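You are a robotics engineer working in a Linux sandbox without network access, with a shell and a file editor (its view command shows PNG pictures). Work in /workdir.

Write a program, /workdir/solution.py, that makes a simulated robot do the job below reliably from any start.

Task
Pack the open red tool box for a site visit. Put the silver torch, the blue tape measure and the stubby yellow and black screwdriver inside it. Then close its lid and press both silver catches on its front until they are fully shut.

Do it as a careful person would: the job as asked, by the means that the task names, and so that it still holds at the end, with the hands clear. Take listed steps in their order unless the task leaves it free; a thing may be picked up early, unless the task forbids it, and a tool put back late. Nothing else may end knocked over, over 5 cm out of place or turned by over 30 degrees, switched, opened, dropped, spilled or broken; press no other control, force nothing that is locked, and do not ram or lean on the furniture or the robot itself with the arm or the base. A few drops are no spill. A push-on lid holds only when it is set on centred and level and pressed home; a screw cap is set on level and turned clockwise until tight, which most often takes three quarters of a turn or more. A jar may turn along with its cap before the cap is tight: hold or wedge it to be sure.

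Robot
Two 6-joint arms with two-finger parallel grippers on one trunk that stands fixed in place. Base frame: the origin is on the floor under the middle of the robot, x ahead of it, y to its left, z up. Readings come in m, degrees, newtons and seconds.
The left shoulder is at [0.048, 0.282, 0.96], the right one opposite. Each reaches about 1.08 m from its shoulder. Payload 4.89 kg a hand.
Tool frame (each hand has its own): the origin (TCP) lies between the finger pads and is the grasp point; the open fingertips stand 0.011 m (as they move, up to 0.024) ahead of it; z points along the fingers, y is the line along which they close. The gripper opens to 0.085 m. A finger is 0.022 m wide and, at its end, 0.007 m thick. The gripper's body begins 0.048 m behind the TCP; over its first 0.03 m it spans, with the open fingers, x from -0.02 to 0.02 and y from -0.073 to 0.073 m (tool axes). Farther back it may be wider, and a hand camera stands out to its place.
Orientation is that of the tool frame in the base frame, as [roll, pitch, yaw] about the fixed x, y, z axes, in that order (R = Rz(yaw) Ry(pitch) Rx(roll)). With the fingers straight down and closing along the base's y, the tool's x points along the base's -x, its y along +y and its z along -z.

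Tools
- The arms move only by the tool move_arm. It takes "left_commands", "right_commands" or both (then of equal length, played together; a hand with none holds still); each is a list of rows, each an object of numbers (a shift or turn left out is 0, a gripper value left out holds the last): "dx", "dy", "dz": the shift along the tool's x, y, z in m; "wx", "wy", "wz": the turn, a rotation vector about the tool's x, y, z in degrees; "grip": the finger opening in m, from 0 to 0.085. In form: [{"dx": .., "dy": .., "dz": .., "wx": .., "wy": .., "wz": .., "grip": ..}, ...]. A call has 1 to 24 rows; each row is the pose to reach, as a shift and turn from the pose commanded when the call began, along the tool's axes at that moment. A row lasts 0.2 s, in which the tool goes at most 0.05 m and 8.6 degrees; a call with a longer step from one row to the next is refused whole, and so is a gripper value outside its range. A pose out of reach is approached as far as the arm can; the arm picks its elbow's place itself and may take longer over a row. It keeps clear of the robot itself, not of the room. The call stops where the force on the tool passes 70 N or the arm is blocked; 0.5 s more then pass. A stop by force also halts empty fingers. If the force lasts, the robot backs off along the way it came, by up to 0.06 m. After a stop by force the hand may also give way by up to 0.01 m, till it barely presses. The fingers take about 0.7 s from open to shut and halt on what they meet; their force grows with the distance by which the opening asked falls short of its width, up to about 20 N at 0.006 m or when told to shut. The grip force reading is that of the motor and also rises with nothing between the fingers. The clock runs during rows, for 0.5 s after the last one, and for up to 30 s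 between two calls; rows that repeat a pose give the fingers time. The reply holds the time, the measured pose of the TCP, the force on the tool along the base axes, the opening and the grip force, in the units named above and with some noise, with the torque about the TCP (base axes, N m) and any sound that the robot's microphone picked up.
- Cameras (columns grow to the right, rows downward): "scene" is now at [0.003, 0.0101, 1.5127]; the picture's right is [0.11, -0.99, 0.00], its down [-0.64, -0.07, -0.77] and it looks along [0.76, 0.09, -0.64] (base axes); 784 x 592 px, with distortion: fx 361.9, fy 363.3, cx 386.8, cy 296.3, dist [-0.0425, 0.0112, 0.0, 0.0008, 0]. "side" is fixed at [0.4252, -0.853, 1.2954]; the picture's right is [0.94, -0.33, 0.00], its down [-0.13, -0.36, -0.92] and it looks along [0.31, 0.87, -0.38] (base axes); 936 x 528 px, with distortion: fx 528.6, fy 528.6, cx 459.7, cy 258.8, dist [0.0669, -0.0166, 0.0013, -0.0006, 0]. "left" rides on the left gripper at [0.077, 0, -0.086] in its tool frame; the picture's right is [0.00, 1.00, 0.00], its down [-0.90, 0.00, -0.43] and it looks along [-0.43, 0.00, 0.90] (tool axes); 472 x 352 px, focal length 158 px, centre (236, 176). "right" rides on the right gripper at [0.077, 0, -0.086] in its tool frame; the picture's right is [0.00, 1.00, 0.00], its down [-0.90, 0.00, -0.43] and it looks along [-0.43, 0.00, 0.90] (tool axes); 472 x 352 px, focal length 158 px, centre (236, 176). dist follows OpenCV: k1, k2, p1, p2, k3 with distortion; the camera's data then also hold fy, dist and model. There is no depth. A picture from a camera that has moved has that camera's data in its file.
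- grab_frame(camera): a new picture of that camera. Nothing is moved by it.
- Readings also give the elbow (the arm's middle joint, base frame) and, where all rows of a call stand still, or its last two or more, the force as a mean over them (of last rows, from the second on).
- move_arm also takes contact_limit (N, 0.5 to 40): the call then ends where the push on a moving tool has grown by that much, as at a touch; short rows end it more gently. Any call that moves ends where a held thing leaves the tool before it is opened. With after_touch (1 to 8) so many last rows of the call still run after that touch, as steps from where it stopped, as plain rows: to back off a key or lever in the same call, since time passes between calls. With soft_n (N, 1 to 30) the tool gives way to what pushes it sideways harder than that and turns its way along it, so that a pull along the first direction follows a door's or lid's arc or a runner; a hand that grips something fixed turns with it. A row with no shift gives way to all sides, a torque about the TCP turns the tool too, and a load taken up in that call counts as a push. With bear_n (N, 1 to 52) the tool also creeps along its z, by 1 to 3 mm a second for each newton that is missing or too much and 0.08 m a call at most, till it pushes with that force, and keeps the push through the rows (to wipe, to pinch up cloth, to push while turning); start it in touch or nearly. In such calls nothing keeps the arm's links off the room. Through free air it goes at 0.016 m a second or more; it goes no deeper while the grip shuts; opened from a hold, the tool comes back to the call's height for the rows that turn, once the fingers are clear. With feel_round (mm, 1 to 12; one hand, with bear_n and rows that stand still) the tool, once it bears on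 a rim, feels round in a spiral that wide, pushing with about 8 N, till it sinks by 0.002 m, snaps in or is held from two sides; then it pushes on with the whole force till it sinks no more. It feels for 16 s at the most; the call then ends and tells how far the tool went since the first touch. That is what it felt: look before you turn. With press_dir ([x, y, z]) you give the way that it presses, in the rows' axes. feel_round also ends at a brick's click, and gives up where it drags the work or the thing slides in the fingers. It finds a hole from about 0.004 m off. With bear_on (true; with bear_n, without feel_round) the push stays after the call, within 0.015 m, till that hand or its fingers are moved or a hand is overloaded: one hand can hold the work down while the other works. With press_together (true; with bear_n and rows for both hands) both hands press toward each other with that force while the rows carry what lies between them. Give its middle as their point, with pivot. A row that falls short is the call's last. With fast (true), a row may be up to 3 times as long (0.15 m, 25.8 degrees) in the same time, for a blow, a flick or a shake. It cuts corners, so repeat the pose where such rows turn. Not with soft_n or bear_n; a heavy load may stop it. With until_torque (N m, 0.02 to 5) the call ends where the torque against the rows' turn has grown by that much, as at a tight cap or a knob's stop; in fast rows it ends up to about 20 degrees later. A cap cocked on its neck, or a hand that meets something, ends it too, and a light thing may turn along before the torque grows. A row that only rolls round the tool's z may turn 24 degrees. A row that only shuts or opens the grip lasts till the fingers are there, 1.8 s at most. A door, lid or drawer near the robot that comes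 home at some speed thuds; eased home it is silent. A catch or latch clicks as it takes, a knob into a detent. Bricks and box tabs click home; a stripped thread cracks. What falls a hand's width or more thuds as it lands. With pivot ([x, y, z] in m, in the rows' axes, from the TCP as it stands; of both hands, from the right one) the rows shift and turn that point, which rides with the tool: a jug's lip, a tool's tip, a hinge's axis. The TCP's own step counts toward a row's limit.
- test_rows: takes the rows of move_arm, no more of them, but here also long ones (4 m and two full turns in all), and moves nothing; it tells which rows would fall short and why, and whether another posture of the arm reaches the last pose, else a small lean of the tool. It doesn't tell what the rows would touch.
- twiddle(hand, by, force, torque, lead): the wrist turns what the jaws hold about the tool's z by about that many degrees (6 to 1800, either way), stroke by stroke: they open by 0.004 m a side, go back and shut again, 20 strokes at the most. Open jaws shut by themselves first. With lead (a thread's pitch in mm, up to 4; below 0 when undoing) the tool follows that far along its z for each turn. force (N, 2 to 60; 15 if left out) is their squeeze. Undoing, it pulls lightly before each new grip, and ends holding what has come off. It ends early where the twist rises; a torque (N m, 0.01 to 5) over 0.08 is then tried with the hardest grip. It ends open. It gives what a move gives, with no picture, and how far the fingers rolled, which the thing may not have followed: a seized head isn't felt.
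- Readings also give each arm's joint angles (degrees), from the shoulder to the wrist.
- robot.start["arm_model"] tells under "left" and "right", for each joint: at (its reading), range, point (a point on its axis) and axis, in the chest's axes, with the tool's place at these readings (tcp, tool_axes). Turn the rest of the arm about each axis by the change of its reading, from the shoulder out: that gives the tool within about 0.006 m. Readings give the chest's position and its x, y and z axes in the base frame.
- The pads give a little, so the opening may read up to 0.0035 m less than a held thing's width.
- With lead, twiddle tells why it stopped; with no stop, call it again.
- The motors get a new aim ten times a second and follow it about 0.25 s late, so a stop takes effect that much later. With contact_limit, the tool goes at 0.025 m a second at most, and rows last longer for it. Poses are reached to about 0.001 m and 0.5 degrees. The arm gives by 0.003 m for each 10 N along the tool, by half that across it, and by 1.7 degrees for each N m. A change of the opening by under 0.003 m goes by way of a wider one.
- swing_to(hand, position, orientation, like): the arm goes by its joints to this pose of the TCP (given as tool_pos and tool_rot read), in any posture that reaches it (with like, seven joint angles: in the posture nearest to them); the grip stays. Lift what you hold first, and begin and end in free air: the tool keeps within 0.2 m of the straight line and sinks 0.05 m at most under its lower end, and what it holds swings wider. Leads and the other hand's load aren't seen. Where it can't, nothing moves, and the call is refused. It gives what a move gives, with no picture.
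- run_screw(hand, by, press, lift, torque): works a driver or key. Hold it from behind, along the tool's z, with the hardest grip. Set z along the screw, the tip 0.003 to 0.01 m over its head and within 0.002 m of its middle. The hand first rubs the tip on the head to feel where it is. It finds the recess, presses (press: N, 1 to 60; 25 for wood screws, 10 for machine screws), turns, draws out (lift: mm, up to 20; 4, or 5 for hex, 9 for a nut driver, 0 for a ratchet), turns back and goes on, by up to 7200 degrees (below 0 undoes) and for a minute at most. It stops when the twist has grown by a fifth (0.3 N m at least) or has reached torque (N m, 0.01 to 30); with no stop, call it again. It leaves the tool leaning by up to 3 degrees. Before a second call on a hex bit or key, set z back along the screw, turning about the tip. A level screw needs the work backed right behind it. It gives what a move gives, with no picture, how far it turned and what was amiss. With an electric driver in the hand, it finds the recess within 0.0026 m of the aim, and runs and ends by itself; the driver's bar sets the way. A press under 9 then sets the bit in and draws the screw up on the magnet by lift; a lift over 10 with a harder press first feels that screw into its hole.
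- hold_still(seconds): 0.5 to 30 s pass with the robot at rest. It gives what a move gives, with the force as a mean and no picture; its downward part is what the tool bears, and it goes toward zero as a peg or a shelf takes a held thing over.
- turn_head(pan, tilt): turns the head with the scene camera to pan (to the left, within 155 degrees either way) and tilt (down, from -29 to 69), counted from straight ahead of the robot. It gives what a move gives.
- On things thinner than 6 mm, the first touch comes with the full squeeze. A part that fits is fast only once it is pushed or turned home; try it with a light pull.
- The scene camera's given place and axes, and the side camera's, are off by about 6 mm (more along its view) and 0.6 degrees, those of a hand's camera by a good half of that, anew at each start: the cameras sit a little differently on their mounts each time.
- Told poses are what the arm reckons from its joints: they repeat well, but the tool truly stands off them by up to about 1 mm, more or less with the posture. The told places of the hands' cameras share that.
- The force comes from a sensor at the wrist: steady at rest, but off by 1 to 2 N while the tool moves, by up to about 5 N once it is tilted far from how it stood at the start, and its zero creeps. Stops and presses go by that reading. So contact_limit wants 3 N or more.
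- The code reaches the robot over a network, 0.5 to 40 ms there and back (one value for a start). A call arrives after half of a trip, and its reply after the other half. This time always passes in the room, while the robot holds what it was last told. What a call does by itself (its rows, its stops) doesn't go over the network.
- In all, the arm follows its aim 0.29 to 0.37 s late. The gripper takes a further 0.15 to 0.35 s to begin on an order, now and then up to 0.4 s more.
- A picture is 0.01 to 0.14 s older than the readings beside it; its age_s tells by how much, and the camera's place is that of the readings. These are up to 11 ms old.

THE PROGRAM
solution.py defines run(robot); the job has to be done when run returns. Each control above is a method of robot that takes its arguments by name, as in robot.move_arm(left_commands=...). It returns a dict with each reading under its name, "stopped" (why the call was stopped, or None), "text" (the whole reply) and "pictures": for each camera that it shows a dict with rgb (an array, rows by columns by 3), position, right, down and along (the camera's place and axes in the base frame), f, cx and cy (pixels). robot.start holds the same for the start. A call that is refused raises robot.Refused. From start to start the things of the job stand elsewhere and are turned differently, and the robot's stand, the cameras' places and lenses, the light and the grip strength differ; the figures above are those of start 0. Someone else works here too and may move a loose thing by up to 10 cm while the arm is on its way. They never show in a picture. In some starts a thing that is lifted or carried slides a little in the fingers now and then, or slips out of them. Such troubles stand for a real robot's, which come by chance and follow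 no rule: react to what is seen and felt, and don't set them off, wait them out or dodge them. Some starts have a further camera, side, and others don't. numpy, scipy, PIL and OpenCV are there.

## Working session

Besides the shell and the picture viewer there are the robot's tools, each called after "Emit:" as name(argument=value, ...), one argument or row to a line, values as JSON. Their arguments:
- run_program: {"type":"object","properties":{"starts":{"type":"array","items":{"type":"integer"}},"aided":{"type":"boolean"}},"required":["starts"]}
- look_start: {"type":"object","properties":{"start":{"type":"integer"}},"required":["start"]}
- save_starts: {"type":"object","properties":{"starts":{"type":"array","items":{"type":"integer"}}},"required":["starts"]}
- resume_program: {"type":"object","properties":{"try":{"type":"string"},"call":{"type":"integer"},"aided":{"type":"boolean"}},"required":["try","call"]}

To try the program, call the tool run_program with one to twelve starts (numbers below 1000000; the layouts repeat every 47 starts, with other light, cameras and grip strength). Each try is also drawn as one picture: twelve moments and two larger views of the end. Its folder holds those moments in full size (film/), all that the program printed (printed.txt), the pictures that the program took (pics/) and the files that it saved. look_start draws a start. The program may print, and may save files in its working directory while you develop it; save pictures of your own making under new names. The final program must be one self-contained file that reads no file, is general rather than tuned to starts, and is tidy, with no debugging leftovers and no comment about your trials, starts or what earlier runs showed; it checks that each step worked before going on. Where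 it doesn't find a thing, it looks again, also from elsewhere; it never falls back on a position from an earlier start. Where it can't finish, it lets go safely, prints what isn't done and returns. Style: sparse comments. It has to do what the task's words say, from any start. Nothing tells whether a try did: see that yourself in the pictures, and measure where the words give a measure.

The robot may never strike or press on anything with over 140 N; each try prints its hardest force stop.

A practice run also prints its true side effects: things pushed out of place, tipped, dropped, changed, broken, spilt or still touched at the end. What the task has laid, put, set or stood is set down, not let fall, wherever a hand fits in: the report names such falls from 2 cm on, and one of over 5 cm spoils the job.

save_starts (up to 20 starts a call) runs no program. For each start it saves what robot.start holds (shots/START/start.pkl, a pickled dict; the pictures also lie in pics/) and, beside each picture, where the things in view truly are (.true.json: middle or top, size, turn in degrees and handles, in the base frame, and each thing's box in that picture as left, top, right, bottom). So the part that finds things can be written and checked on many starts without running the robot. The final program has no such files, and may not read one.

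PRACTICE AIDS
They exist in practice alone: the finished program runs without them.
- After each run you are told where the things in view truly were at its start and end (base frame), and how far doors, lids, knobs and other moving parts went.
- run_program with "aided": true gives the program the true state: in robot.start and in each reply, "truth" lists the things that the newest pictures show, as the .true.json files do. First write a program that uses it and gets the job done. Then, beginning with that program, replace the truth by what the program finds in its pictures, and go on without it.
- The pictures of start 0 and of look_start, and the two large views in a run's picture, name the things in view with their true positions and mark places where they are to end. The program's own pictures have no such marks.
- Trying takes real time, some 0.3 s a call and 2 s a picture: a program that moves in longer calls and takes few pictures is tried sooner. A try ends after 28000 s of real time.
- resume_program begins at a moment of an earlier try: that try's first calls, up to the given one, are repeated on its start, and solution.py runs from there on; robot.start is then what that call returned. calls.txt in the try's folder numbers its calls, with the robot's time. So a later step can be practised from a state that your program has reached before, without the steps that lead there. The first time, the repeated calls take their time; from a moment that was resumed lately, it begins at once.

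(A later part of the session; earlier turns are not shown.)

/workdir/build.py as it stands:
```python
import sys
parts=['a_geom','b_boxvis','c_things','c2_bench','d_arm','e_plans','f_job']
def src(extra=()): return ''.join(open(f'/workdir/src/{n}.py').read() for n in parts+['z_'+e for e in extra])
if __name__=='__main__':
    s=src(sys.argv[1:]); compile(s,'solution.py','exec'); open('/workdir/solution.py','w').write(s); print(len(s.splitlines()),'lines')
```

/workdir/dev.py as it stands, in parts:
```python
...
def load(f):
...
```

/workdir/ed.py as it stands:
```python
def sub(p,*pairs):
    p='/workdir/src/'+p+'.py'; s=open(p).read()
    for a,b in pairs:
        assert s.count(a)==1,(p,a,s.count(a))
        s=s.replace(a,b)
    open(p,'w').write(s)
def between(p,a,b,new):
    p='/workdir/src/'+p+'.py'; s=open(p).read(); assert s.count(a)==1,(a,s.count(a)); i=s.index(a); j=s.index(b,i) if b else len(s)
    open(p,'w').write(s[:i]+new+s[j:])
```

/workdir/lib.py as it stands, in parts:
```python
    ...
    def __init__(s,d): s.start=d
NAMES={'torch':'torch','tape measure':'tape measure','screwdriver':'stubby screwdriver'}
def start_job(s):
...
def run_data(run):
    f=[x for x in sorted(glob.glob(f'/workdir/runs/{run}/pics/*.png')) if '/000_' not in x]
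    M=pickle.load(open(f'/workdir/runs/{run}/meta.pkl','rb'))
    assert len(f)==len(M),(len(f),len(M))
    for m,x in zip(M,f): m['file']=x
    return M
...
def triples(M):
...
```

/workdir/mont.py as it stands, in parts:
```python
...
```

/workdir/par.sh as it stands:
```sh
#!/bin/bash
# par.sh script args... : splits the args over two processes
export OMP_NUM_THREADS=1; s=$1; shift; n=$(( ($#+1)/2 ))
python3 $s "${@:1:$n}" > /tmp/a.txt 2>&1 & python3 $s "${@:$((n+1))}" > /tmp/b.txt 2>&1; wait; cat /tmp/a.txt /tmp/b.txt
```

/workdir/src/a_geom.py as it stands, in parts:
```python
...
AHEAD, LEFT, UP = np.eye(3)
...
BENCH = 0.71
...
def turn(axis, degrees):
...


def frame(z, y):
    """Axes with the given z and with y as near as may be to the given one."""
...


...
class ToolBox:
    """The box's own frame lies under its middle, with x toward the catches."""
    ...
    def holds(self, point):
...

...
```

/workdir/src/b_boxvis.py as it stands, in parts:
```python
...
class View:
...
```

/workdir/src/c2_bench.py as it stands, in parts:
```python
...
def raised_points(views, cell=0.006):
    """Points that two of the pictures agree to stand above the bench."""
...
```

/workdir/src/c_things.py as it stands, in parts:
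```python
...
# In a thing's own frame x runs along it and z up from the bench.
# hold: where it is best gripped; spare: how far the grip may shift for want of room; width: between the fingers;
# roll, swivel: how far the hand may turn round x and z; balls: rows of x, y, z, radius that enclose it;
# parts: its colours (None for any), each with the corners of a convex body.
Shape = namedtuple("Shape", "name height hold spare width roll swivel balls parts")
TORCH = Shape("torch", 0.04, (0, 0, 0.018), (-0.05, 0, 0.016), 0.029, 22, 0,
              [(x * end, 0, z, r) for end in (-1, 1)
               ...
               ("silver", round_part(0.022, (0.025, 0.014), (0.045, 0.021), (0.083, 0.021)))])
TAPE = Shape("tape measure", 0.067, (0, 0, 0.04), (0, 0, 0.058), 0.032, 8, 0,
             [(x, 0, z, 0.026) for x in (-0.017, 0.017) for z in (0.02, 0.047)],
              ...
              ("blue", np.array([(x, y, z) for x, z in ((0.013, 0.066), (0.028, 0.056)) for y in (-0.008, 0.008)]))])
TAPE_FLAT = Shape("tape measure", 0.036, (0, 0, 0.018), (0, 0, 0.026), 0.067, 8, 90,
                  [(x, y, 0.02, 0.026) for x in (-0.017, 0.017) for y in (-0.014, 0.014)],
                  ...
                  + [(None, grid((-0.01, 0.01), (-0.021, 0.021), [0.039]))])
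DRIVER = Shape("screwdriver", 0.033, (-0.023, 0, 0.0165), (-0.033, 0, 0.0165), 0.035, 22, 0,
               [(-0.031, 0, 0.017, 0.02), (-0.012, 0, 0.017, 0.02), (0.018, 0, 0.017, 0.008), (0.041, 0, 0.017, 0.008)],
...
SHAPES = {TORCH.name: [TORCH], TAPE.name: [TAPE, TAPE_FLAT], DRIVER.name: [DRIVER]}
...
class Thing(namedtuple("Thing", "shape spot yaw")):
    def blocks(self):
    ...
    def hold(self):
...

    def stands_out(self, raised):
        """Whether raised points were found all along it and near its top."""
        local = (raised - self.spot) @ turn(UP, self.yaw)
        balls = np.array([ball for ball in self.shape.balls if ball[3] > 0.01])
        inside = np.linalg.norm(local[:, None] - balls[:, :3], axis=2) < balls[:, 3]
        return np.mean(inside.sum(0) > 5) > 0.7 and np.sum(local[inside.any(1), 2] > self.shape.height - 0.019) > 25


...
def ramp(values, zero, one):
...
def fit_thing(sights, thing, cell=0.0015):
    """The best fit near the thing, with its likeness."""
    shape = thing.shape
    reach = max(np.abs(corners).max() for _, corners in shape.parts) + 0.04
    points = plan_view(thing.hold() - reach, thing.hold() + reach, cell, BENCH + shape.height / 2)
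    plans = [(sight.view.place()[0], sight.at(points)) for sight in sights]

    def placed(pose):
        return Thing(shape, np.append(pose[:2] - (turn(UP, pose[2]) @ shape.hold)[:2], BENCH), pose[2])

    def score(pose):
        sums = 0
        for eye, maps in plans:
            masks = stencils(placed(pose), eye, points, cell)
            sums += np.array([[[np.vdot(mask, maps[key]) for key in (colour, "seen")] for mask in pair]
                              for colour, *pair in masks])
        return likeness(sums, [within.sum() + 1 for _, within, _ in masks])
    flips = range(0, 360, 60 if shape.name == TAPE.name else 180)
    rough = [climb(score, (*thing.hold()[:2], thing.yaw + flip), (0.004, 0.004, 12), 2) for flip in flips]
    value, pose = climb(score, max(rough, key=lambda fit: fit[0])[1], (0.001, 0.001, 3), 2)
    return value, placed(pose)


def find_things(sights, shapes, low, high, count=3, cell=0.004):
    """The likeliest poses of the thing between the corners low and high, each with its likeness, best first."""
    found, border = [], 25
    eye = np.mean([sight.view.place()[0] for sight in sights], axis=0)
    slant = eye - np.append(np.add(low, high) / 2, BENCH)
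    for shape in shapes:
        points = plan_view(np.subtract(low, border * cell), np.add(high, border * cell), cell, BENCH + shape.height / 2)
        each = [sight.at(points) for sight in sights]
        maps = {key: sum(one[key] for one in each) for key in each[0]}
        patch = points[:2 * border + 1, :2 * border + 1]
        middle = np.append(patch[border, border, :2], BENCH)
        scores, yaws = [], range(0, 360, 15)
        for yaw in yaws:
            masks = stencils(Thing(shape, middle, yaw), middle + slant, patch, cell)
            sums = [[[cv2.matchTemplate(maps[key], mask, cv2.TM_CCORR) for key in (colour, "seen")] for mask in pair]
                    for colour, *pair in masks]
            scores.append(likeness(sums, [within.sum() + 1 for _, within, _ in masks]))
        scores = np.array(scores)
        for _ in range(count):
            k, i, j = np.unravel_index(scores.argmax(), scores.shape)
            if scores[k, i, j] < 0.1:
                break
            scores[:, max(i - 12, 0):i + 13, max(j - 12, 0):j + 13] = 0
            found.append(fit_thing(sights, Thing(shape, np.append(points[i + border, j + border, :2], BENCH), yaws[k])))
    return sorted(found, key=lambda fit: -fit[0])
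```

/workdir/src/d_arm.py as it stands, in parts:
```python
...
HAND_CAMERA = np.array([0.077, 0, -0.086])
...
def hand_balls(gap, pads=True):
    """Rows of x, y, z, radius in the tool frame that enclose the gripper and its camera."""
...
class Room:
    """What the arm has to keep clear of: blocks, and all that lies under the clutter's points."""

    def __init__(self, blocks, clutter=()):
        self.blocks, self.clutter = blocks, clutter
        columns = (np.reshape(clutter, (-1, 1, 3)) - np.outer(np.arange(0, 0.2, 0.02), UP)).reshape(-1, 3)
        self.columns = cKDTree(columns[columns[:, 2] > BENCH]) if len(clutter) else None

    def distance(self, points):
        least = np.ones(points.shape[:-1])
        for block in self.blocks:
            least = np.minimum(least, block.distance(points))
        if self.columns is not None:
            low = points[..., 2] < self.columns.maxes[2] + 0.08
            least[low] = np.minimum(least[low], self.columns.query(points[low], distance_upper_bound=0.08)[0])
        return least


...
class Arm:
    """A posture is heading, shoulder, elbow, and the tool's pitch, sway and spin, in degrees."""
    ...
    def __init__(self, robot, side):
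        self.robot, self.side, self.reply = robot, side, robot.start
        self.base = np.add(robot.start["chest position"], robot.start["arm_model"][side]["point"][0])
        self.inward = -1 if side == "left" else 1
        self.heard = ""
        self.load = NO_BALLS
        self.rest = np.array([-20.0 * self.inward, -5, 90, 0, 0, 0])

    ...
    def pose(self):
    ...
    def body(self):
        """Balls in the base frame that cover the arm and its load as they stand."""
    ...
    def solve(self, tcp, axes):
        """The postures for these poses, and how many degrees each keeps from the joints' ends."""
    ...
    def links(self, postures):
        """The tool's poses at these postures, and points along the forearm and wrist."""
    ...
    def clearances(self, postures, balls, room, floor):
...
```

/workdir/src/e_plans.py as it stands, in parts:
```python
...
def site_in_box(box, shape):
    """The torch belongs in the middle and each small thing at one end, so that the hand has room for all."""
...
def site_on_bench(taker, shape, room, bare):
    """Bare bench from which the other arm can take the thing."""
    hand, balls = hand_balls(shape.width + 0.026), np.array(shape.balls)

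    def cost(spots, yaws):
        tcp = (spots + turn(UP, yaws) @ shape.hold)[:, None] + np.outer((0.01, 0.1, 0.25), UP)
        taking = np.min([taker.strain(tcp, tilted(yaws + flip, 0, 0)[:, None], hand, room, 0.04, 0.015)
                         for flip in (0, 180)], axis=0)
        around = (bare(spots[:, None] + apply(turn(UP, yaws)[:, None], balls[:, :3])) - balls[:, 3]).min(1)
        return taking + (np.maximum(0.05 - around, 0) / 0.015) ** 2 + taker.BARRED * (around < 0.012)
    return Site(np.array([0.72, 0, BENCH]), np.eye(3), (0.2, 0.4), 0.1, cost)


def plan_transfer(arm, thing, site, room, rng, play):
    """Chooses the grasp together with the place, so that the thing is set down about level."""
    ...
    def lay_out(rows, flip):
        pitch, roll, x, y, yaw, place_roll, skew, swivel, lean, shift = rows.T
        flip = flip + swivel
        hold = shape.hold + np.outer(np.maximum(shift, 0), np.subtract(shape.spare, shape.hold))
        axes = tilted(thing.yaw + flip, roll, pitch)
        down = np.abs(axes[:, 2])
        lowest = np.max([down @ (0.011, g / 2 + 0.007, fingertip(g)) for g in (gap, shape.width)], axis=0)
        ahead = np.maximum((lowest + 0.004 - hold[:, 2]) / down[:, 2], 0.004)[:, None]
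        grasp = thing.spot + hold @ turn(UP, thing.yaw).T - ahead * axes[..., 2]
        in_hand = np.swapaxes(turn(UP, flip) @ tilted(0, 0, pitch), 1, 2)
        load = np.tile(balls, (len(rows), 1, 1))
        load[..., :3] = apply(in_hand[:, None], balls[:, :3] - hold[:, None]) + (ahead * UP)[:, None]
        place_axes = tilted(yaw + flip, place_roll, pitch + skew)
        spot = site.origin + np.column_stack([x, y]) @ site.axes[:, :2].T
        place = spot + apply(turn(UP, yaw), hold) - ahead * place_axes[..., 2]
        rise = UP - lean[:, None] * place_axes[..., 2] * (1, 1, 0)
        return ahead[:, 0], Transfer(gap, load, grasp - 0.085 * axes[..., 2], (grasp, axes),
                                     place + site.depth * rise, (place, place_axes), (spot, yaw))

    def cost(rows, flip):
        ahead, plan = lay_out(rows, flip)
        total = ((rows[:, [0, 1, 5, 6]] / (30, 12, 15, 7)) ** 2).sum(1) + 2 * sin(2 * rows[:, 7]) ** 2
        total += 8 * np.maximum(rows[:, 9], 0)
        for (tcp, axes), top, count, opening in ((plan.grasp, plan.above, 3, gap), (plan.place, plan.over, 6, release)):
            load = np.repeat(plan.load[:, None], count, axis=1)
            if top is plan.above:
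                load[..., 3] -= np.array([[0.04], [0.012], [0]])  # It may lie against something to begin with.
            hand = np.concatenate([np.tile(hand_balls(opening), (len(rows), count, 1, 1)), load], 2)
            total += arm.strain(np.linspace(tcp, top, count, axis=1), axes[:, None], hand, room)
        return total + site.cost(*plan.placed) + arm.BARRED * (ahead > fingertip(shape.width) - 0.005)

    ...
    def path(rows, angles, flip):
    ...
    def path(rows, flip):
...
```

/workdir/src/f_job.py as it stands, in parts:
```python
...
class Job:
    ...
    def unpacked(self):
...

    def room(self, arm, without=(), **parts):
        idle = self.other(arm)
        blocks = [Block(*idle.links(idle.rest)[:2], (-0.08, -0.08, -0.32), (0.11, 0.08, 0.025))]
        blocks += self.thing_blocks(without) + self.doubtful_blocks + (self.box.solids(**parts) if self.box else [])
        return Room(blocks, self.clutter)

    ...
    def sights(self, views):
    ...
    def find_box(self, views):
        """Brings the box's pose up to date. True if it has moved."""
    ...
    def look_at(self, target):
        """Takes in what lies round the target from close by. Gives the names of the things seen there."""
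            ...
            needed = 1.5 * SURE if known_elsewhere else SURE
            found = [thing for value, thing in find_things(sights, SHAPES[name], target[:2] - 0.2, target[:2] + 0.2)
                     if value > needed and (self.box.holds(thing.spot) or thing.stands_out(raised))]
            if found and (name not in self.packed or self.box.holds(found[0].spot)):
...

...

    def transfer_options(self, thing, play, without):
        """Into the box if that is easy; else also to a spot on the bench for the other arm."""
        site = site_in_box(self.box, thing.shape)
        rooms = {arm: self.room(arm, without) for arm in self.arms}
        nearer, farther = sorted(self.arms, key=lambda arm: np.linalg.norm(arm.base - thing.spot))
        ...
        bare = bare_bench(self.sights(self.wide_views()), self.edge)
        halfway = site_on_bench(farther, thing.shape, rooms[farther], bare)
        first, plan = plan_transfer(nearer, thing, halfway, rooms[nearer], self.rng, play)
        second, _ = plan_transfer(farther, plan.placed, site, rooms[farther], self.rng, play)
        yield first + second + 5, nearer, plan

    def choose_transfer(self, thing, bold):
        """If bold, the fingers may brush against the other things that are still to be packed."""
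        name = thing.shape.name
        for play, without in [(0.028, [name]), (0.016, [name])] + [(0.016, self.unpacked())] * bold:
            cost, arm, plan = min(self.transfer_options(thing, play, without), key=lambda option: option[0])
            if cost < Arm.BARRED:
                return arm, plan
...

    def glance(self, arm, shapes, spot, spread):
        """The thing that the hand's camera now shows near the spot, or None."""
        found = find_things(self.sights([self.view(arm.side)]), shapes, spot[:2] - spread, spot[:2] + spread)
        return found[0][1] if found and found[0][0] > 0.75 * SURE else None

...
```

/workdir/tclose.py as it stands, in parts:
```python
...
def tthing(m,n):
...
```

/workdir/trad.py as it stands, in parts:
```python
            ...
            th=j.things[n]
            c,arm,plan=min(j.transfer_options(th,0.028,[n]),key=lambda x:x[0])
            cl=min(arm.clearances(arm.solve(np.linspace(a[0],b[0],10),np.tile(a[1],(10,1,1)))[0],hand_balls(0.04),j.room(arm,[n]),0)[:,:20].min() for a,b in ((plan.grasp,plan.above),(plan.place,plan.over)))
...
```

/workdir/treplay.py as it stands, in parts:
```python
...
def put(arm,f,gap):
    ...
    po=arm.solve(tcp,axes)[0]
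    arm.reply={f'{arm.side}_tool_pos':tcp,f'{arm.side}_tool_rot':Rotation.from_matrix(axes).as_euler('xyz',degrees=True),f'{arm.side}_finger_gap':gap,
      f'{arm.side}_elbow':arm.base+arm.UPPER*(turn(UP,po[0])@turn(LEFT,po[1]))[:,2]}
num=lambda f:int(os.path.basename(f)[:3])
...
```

View /workdir/v/t.png

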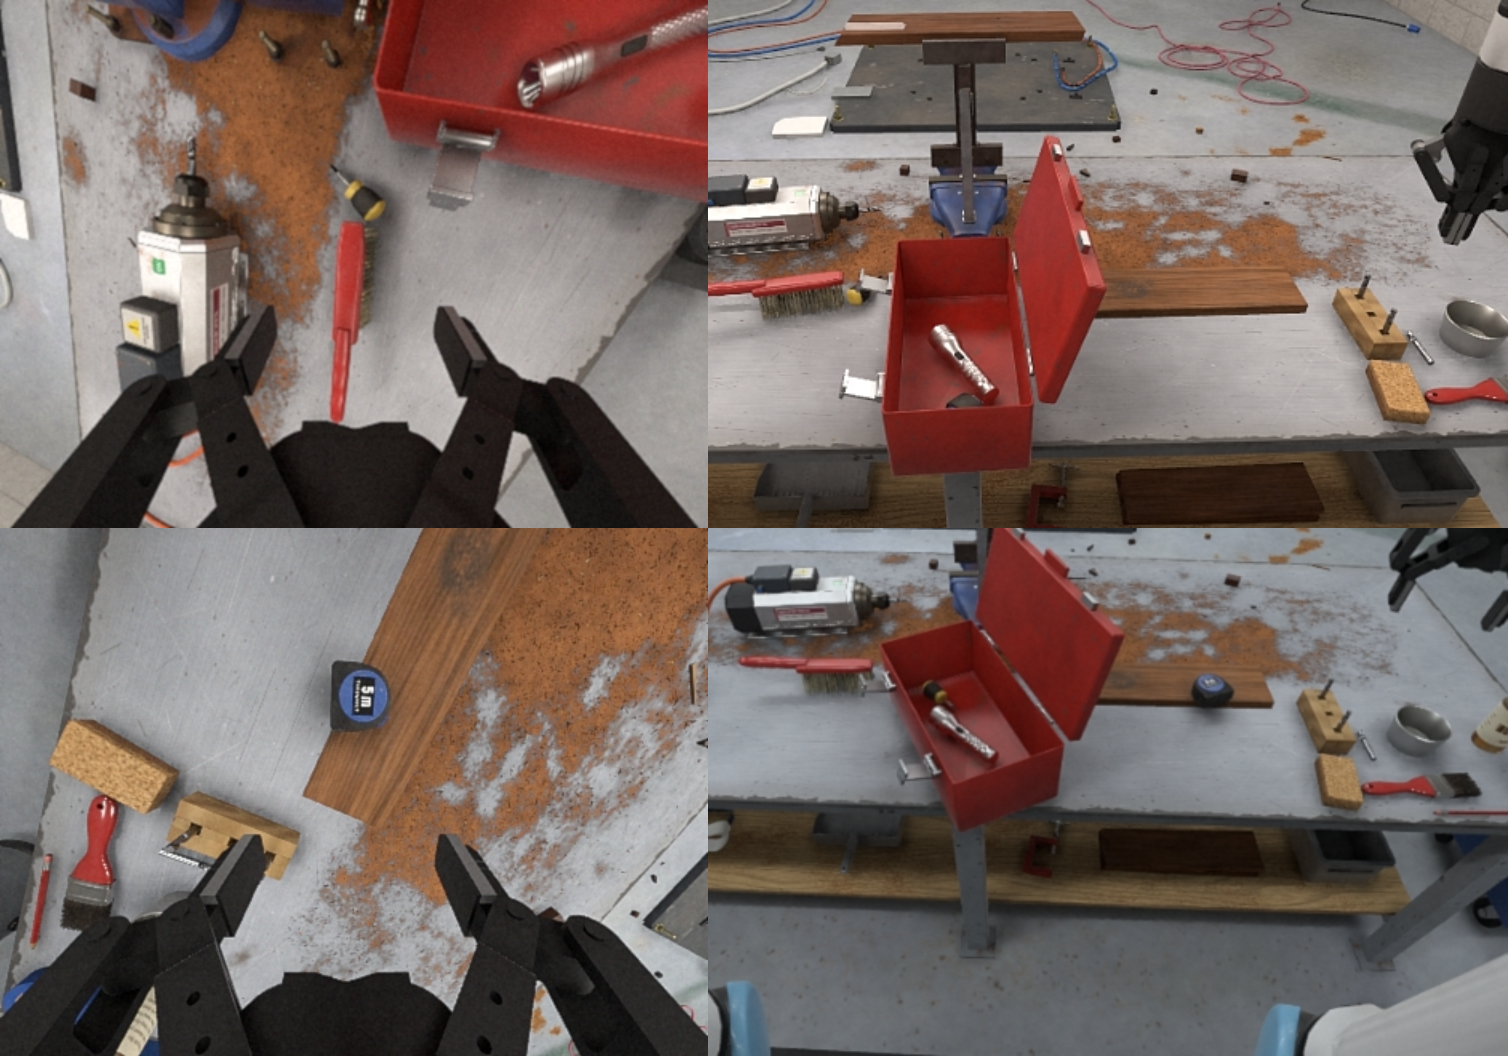

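```bash
cd /workdir && export OMP_NUM_THREADS=1 && cat > rep.py <<'E'
"""Offline replay of an unaided run's pictures: groups(run) -> job, list of (files, views)."""
from lib import *
cam=lambda f:f.split('_')[-1][:-4]
num=lambda f:int(os.path.basename(f)[:3])
def put(arm,f,gap):
    if f is None: tcp,axes,_=arm.links(arm.rest)
    else:
        p=load(f); C=np.column_stack([p[k] for k in ('right','down','along')])
        axes=C@frame((-0.43,0,0.9),(-0.9,0,-0.43)).T; tcp=np.array(p['position'])-axes@HAND_CAMERA
    po=arm.solve(tcp,axes)[0]
    arm.reply={f'{arm.side}_tool_pos':tcp,f'{arm.side}_tool_rot':Rotation.from_matrix(axes).as_euler('xyz',degrees=True),f'{arm.side}_finger_gap':gap,
      f'{arm.side}_elbow':arm.base+arm.UPPER*(turn(UP,po[0])@turn(LEFT,po[1]))[:,2]}
def groups(run):
    F=[x for x in sorted(glob.glob(f'runs/{run}/pics/*.png')) if '/000_' not in x]; G=[]
    for i,f in enumerate(F):
        if cam(f)!='scene': continue
        if i>=3 and num(F[i-1])==num(f)-1 and num(F[i-2])==num(f)-3: G.append(F[i-3:i+1])
        elif i+2<len(F) and num(F[i+2])==num(f)+2 and cam(F[i+1])=='left' and cam(F[i+2])=='right': G.append(F[i:i+3])
        else: G.append(F[i:i+2])
    return G
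def views(j,g):
    for arm in j.arms:
        mine=[f for f in g if cam(f)==arm.side]; put(arm,mine[-1] if mine else None,0.085 if len(g)>2 else 0.04)
    V=[]
    for f in g:
        for arm in j.arms:
            if cam(f)==arm.side: put(arm,f,arm.gap)
        V.append(View(cam(f),load(f),j.mounts,np.vstack([a.body() for a in j.arms])))
    return V
def last_look(run,layout,target,packed):
    j,_=start_job(layout); j.box=None; j.things={}; G=groups(run); c=f'/tmp/rep_{run}.pkl'
    if not os.path.exists(c):
        for g in G[:12]: j.find_box(views(j,g))
        pickle.dump((j.box.pose,j.mounts.error,j.mounts.trust),open(c,'wb'))
    p,j.mounts.error,j.mounts.trust=pickle.load(open(c,'rb')); j.box=ToolBox(p)
    for n,(x,y,yaw) in packed.items(): j.things[n]=Thing(SHAPES[n][0],np.array([x,y,BENCH]),yaw); j.packed.add(n)
    W=views(j,[g for g in G if len(g)==3][-1]); j.wide_views=lambda:W
    for g in [g for g in G if len(g)==4][-3:]:
        V=views(j,g); j.close_views=lambda t:V[:3]; j.view=lambda c:V[3]
        print('seen',j.look_at(np.array([*target,BENCH])),{n:(t.shape.height,t.spot*1e3,round(t.yaw)) for n,t in j.things.items() if n not in packed})
    return j,V
CASES={'a':('026_start2095',27,(1.019,0.233),{'torch':(0.801,0.045,33),'tape measure':(0.674,0.036,-139)}),
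       'b':('026_start2029',8,(0.905,-0.395),{'torch':(0.758,0.108,48),'screwdriver':(0.876,0.166,-130)})}
E
cat > t1.py <<'E'
from rep import *
k=sys.argv[1]; j,V=last_look(*CASES[k]); n=j.unpacked()[0]; th=j.things[n]
P=raised_points(V[:3]); loc=(P-th.hold()*(1,1,0)-BENCH*UP)@turn(UP,th.yaw); near=loc[np.hypot(loc[:,0],loc[:,1])<0.02]
print('heights',np.percentile(near[:,2],(10,50,75,90,100))*1e3,len(near))
C=j.clutter; d=Room(th.blocks()).distance(C); print('clutter within 3,4,6 cm',[(d<x).sum() for x in (.03,.04,.06)],np.percentile(C[d<.05,2]-BENCH,(10,50,90))*1e3 if (d<.05).any() else '')
for lab,c in (('all',C),('cut35',C[d>0.035]),('cut50',C[d>0.05]),('none',C[:0])):
    j.clutter=c; print(lab,[(round(c),a.side) for c,a,p in j.transfer_options(th,0.016,[n])])
E
./par.sh t1.py a b
```

```text
seen {'screwdriver'} {'screwdriver': (0.033, array([1017.95,  234.26,  710.  ]), -28)}
seen {'screwdriver'} {'screwdriver': (0.033, array([1017.95,  233.76,  710.  ]), -28)}
seen {'screwdriver'} {'screwdriver': (0.033, array([1017.5,  234. ,  710. ]), 330)}
heights [16. 22. 28. 34. 34.] 75
clutter within 3,4,6 cm [np.int64(19), np.int64(55), np.int64(111)] [52. 58. 64.]
all [(132, 'left'), (347, 'right'), (297, 'left')]
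cut35 [(119, 'left'), (340, 'right'), (389, 'left')]
cut50 [(9, 'left'), (342, 'right'), (282, 'left')]
none [(7, 'left')]
seen {'tape measure'} {'tape measure': (0.067, array([ 909., -414.,  710.]), 48)}
seen {'tape measure'} {'tape measure': (0.067, array([ 907.5, -412. ,  710. ]), 42)}
seen {'tape measure'} {'tape measure': (0.067, array([ 909., -412.,  710.]), 48)}
heights [52. 58. 58. 64. 64.] 68
clutter within 3,4,6 cm [np.int64(101), np.int64(201), np.int64(421)] [22. 22. 52.]
all [(123, 'right'), (155, 'left'), (127, 'right')]
cut35 [(7, 'right'), (155, 'left'), (13, 'right')]
cut50 [(4, 'right')]
none [(4, 'right')]
```

```bash
cd /workdir && export OMP_NUM_THREADS=1 && cp -r src old/src_026 && python3 - <<'E'
from ed import sub
sub('c_things',
('TORCH = Shape("torch", 0.04,','TORCH = Shape("torch", 0.035,'),
("""# hold: where it is best gripped; spare: how far the grip may shift for want of room; width: between the fingers;
""","""# hold: where it is best gripped, with its height and width there; spare: how far the grip may shift for want of room;
"""),
('''    def stands_out(self, raised):''','''    def perch(self, raised):
        """How much higher its top is than if it lay where it is thought to."""
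        tops = raised[np.linalg.norm((raised - self.hold())[:, :2], axis=1) < 0.016, 2]
        return np.percentile(tops, 75) - self.spot[2] - self.shape.height if len(tops) > 10 else 0

    def stands_out(self, raised):'''),
("cell, BENCH + shape.height / 2)\n    plans","cell, level + shape.height / 2)\n    plans"),
("    shape = thing.shape\n    reach","    shape, level = thing.shape, thing.spot[2]\n    reach"),
("@ shape.hold)[:2], BENCH), pose[2])","@ shape.hold)[:2], level), pose[2])"),
("def find_things(sights, shapes, low, high, count=3","def find_things(sights, shapes, low, high, level=BENCH, count=3"),
("np.add(low, high) / 2, BENCH)","np.add(low, high) / 2, level)"),
("cell, BENCH + shape.height / 2)\n        each","cell, level + shape.height / 2)\n        each"),
("patch[border, border, :2], BENCH)","patch[border, border, :2], level)"),
("j + border, :2], BENCH), yaws[k])","j + border, :2], level), yaws[k])"),
("""    return sorted(found, key=lambda fit: -fit[0])
""",'''    return sorted(found, key=lambda fit: -fit[0])


def with_perched(fits, sights, raised):
    """Fits anew, at their own height, those that seem to lie on something."""
    lifts = [thing.perch(raised) for _, thing in fits]
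    fits = [fit_thing(sights, thing._replace(spot=thing.spot + lift * UP)) if 0.012 < lift < 0.04 else (value, thing)
            for (value, thing), lift in zip(fits, lifts)]
    return sorted(fits, key=lambda fit: -fit[0])
'''))
sub('d_arm',
('''    """What the arm has to keep clear of: blocks, and all that lies under the clutter's points."""

    def __init__(self, blocks, clutter=()):
        self.blocks, self.clutter = blocks, clutter
''','''    """What the arm has to keep clear of: blocks, and all that lies under the clutter's points, less its give."""

    def __init__(self, blocks, clutter=(), give=0):
        self.blocks, self.clutter, self.give = blocks, clutter, give
'''),
("""            least[low] = np.minimum(least[low], self.columns.query(points[low], distance_upper_bound=0.08)[0])
""","""            nearest = self.columns.query(points[low], distance_upper_bound=0.08)[0]
            least[low] = np.minimum(least[low], nearest + self.give)
"""))
sub('f_job',
("def room(self, arm, without=(), **parts):","def room(self, arm, without=(), give=0, **parts):"),
("return Room(blocks, self.clutter)","return Room(blocks, self.clutter, give)"),
("""            found = [thing for value, thing in find_things(sights, SHAPES[name], target[:2] - 0.2, target[:2] + 0.2)
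""","""            fits = find_things(sights, SHAPES[name], target[:2] - 0.2, target[:2] + 0.2)
            found = [thing for value, thing in with_perched(fits, sights, raised)
"""),
("def transfer_options(self, thing, play, without):","def transfer_options(self, thing, play, without, give=0):"),
("self.room(arm, without) for arm","self.room(arm, without, give) for arm"),
("spot[:2] - spread, spot[:2] + spread)","spot[:2] - spread, spot[:2] + spread, spot[2])"))
E
cat > t1.py <<'E'
from rep import *
k=sys.argv[1]; j,V=last_look(*CASES[k]); n=j.unpacked()[0]; th=j.things[n]
P=raised_points(V[:3]); S=j.sights(V[:3]); F=find_things(S,SHAPES[n],th.spot[:2]-.2,th.spot[:2]+.2)
for fs in (F,with_perched(F,S,P)): print([(round(float(v),2),t.shape.height,(t.spot*1e3).round().tolist(),bool(t.stands_out(P))) for v,t in fs[:4]])
for roll,sw in ((th.shape.roll,th.shape.swivel),(35,max(25,th.shape.swivel))):
  t2=th._replace(shape=th.shape._replace(roll=roll,swivel=sw))
  for give in (0,0.008,0.016):
    print(roll,sw,give,[[round(c) for c,a,p in j.transfer_options(t2,0.016,[n],give)] for _ in range(2)])
E
./par.sh t1.py a b
```

```text
seen {'screwdriver'} {'screwdriver': (0.033, array([1017.95,  234.26,  710.  ]), -28)}
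seen {'screwdriver'} {'screwdriver': (0.033, array([1017.95,  233.76,  710.  ]), -28)}
seen {'screwdriver'} {'screwdriver': (0.033, array([1017.5,  234. ,  710. ]), 330)}
[(0.57, 0.033, [1018.0, 234.0, 710.0], True), (0.56, 0.033, [1019.0, 234.0, 710.0], True), (0.33, 0.033, [955.0, 290.0, 710.0], True)]
[(0.57, 0.033, [1018.0, 234.0, 710.0], True), (0.56, 0.033, [1019.0, 234.0, 710.0], True), (0.33, 0.033, [955.0, 290.0, 710.0], True)]
22 0 0 [[132, 347, 297], [131, 340, 297]]
22 0 0.008 [[121, 342, 287], [121, 340, 273]]
22 0 0.016 [[112, 343, 276], [110, 345, 294]]
35 25 0 [[129, 345, 293], [134, 343, 294]]
35 25 0.008 [[120, 341, 278], [123, 348, 272]]
35 25 0.016 [[12, 350, 266], [11, 342, 175]]
seen {'tape measure'} {'tape measure': (0.036, array([ 902., -396.,  738.]), 24)}
seen {'tape measure'} {'tape measure': (0.036, array([ 903. , -394.5,  732. ]), 24)}
seen {'tape measure'} {'tape measure': (0.036, array([ 901.5, -394.5,  738. ]), 386)}
[(0.42, 0.036, [909.0, -401.0, 710.0], False), (0.38, 0.067, [910.0, -412.0, 710.0], True), (0.28, 0.067, [870.0, -389.0, 710.0], True)]
[(0.61, 0.036, [902.0, -395.0, 738.0], True), (0.38, 0.067, [910.0, -412.0, 710.0], True), (0.28, 0.067, [870.0, -389.0, 710.0], True)]
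8 90 0 [[13, 151, 12], [11, 156, 15]]
8 90 0.008 [[12, 154, 13], [16, 151, 12]]
8 90 0.016 [[15, 152, 13], [115, 156, 13]]
35 90 0 [[14, 156, 17], [11, 160, 17]]
35 90 0.008 [[12, 157, 14], [15, 151, 16]]
35 90 0.016 [[11, 158, 16], [10, 164, 14]]
```

```bash
cd /workdir && export OMP_NUM_THREADS=1 && cat > t1.py <<'E'
from rep import *
j,V=last_look(*CASES['a']); n='screwdriver'; th=j.things[n]; arm=j.arms[0]
C=j.clutter; d=Room(th.blocks()).distance(C); L=(C[d<0.06]-th.spot)@turn(UP,th.yaw)*1e3
print('clutter local x',np.percentile(L[:,0],(0,10,50,90,100)),'y',np.percentile(L[:,1],(0,10,50,90,100)),'z',np.percentile(L[:,2],(0,10,50,90,100)))
print(L[np.argsort(np.abs(L[:,1]))[:12]].round().tolist())
room=j.room(arm,[n])
for lab,sh in (('now',th.shape),('collar',th.shape._replace(hold=(-0.004,0,0.016),spare=(0,0,0.016),width=0.027)),('collar+',th.shape._replace(hold=(-0.004,0,0.016),spare=(0,0,0.016),width=0.027,roll=35,swivel=25))):
    c,p=plan_transfer(arm,th._replace(shape=sh),site_in_box(j.box,sh),room,j.rng,0.016)
    H=hand_balls(p.gap); cl=arm.clearances(arm.solve(*p.grasp)[0],H,room,0)[20:]*1e3
    print(lab,round(c),p.grasp[1][:,2],[((H[i]*1e3).round().tolist(),round(cl[i])) for i in np.argsort(cl)[:3]])
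E
cat > t2.py <<'E'
from tclose import *
R={}
for run in [os.path.basename(d) for d in glob.glob('runs/019_*')+glob.glob('runs/020_*')]:
    M=run_data(run)
    for I in triples(M):
        m=M[I[-1]]; box=ToolBox(*m['box']); f=f'/tmp/rp_{run}_{I[0]}.npy'
        if not box.lid or not os.path.exists(f): continue
        for n in SHAPES:
            t=tthing(m,n)
            if t and np.abs(t.spot[:2]-np.array(m['target'])[:2]).max()<0.15: R.setdefault((n,t.shape.height,box.holds(t.spot)),[]).append(t.perch(np.load(f))*1e3)
for k,v in sorted(R.items()): print(k,len(v),np.percentile(v,(0,10,50,90,100)),round(np.mean(v),1))
E
python3 t2.py > /tmp/b.txt & python3 t1.py | tail -5; wait; cat /tmp/b.txt
```

```text
clutter local x [-94.8  -78.4  -56.01 -34.42 -24.03] y [22.62 27.82 44.8  60.6  67.19] z [16. 52. 58. 64. 70.]
[[-45.0, 23.0, 58.0], [-66.0, 24.0, 52.0], [-66.0, 24.0, 58.0], [-53.0, 25.0, 58.0], [-53.0, 25.0, 64.0], [-40.0, 26.0, 64.0], [-40.0, 26.0, 58.0], [-26.0, 26.0, 58.0], [-26.0, 26.0, 52.0], [-61.0, 27.0, 58.0], [-61.0, 27.0, 52.0], [-48.0, 28.0, 58.0]]
now 132 [ 0.16  0.11 -0.98] [([0.0, -42.0, -29.0, 17.0], -7), ([-5.0, -32.0, 3.0, 8.0], -5), ([-5.0, -32.0, -8.0, 8.0], -3)]
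collar 118 [ 0.24  0.07 -0.97] [([0.0, 38.0, -28.0, 17.0], -1), ([0.0, -58.0, -69.0, 14.0], 2), ([5.0, 27.0, -7.0, 8.0], 7)]
collar+ 116 [ 0.17 -0.13 -0.98] [([0.0, -58.0, -69.0, 14.0], 7), ([0.0, 38.0, -28.0, 17.0], 8), ([0.0, 21.0, -54.0, 21.0], 10)]
('screwdriver', 0.033, False) 30 [-11.  -5.  -5.   1.   1.] -4.0
('screwdriver', 0.033, True) 19 [-5. -5.  1.  1.  1.] 0.0
('tape measure', 0.036, False) 27 [-2. -2. -2.  4.  4.] -1.0
('tape measure', 0.036, True) 19 [ 4.  4. 40. 40. 40.] 32.4
('tape measure', 0.067, False) 40 [-15.    -4.95  -3.     3.     3.  ] -2.9
('tape measure', 0.067, True) 13 [-3.  -2.1  3.   3.   3. ] 2.0
('torch', 0.035, False) 32 [-13.  -7.  -4.  -1.   5.] -4.4
('torch', 0.035, True) 30 [-7. -7. -1.  5.  5.] -1.6
```

```bash
cd /workdir && export OMP_NUM_THREADS=1 && python3 - <<'E'
from ed import sub,between
sub('c_things',
("spare: how far the grip may shift for want of room;","spare: two places it may shift to for want of room;"),
("(-0.05, 0, 0.016), 0.029, 22, 0,","[(-0.05, 0, 0.016), (0.012, 0, 0.018)], 0.029, 28, 0,"),
("(0, 0, 0.058), 0.032","[(-0.005, 0, 0.058), (0.005, 0, 0.058)], 0.032"),
("(0, 0, 0.026), 0.067","[(-0.003, 0, 0.026), (0.003, 0, 0.026)], 0.067"),
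("(-0.033, 0, 0.0165), 0.035, 22, 0,","[(-0.033, 0, 0.0165), (-0.004, 0, 0.0165)], 0.035, 28, 0,"),
("0.012 < lift < 0.04","0.012 < lift < 0.035"))
sub('e_plans',
("""        hold = shape.hold + np.outer(np.maximum(shift, 0), np.subtract(shape.spare, shape.hold))
""","""        hold = shape.hold + ramp(np.outer(shift, (-1, 1)), 0.4, 1) @ np.subtract(shape.spare, shape.hold)
"""),
("8 * np.maximum(rows[:, 9], 0)","8 * ramp(np.abs(rows[:, 9]), 0.4, 1)"))
sub('f_job',
('else also to a spot on the bench for the other arm."""','else also to a spot on the bench, to be taken up afresh."""'),
("play, without, give=0):","play, without, give):"),
("""        halfway = site_on_bench(farther, thing.shape, rooms[farther], bare)
        first, plan = plan_transfer(nearer, thing, halfway, rooms[nearer], self.rng, play)
        second, _ = plan_transfer(farther, plan.placed, site, rooms[farther], self.rng, play)
        yield first + second + 5, nearer, plan
""","""        for taker in (farther, nearer):
            halfway = site_on_bench(taker, thing.shape, rooms[taker], bare)
            first, plan = plan_transfer(nearer, thing, halfway, rooms[nearer], self.rng, play)
            second, _ = plan_transfer(taker, plan.placed, site, rooms[taker], self.rng, play)
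            yield first + second + 5, nearer, plan
            if first >= Arm.BARRED or second < Arm.BARRED:
                return
"""),
("the fingers may brush against the other things that are still to be packed.","the fingers may brush against what lies next to the thing."),
("""        for play, without in [(0.028, [name]), (0.016, [name])] + [(0.016, self.unpacked())] * bold:
            cost, arm, plan = min(self.transfer_options(thing, play, without), key=lambda option: option[0])
""","""        brushing = [(0.016, self.unpacked(), give) for give in (0.008, 0.016) if bold]
        for terms in [(0.028, [name], 0), (0.016, [name], 0)] + brushing:
            cost, arm, plan = min(self.transfer_options(thing, *terms), key=lambda option: option[0])
"""))
sub('e_plans',("Bare bench from which the other arm can take the thing.","Bare bench from which the taker can pick the thing up."))
E
sed -i 's/transfer_options(th,0.028,\[n\])/transfer_options(th,0.028,[n],0)/' trad.py
cat > t1.py <<'E'
from rep import *
k=sys.argv[1]; j,V=last_look(*CASES[k]); n=j.unpacked()[0]; th=j.things[n]
for give in (0,0.008,0.016):
    print(give,[[round(c) for c,a,p in j.transfer_options(th,0.016,[n],give)] for _ in range(4)])
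E
./par.sh t1.py a b | grep -v seen; python3 build.py dev; awk 'length>120' src/[a-f]_*.py src/c2*.py; grep -n "" runs/026_start2095/calls.txt | tail -1;  grep -n "" runs/026_start2029/calls.txt | tail -1
```

```text
0 [[127, 342, 289], [130, 342, 293], [129, 344, 399], [128, 346, 294]]
0.008 [[121, 344, 393], [120, 350, 295], [121, 350, 393], [120, 341, 390]]
0.016 [[14, 340, 288], [15, 343, 283], [14, 347, 285], [15, 344, 284]]
0 [[11, 150, 14], [17, 157, 15], [14, 151, 12], [16, 150, 16]]
0.008 [[17, 153, 13], [115, 160, 13], [14, 153, 12], [10, 154, 12]]
0.016 [[17, 156, 11], [115, 150, 13], [115, 150, 13], [12, 153, 15]]
1562 lines
241:241 758.0 s grab_frame
200:200 516.3 s grab_frame
```

```bash
cd /workdir && ls && wc -l src/* && python3 build.py && wc -l solution.py
```

```text
build.py
dev.py
ed.py
g1.py
g2.py
lg.sh
lib.py
mont.py
old
par.sh
pics
rep.py
runs
shots
solution.py
src
start0
sumlog.py
t1.py
t2.py
tab.py
tbare.py
tbox.py
tbox2.py
tbx.py
tcatch.py
tcatch2.py
tclose.py
tclut.py
tcrop.py
tcrop2.py
tdiag.py
tdiag2.py
tdiag3.py
tfeat.py
tfit.py
tfit2.py
tnear.py
tortho.py
tplan.py
trad.py
treplay.py
troute.py
tshape.py
tshow.py
tstat.py
tstereo.py
tsurvey.py
ttape.py
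ttape2.py
ttop.py
twhen.py
v
  134 src/a_geom.py
  205 src/b_boxvis.py
   57 src/base0.py
   55 src/c2_bench.py
  191 src/c_things.py
  279 src/d_arm.py
   27 src/e1.py
   45 src/e2.py
   38 src/e3.py
  229 src/e_plans.py
  408 src/f_job.py
    7 src/z_catch.py
   61 src/z_dev.py
   16 src/z_fault.py
   11 src/z_stub.py
 1763 total
1501 lines
1501 solution.py
```

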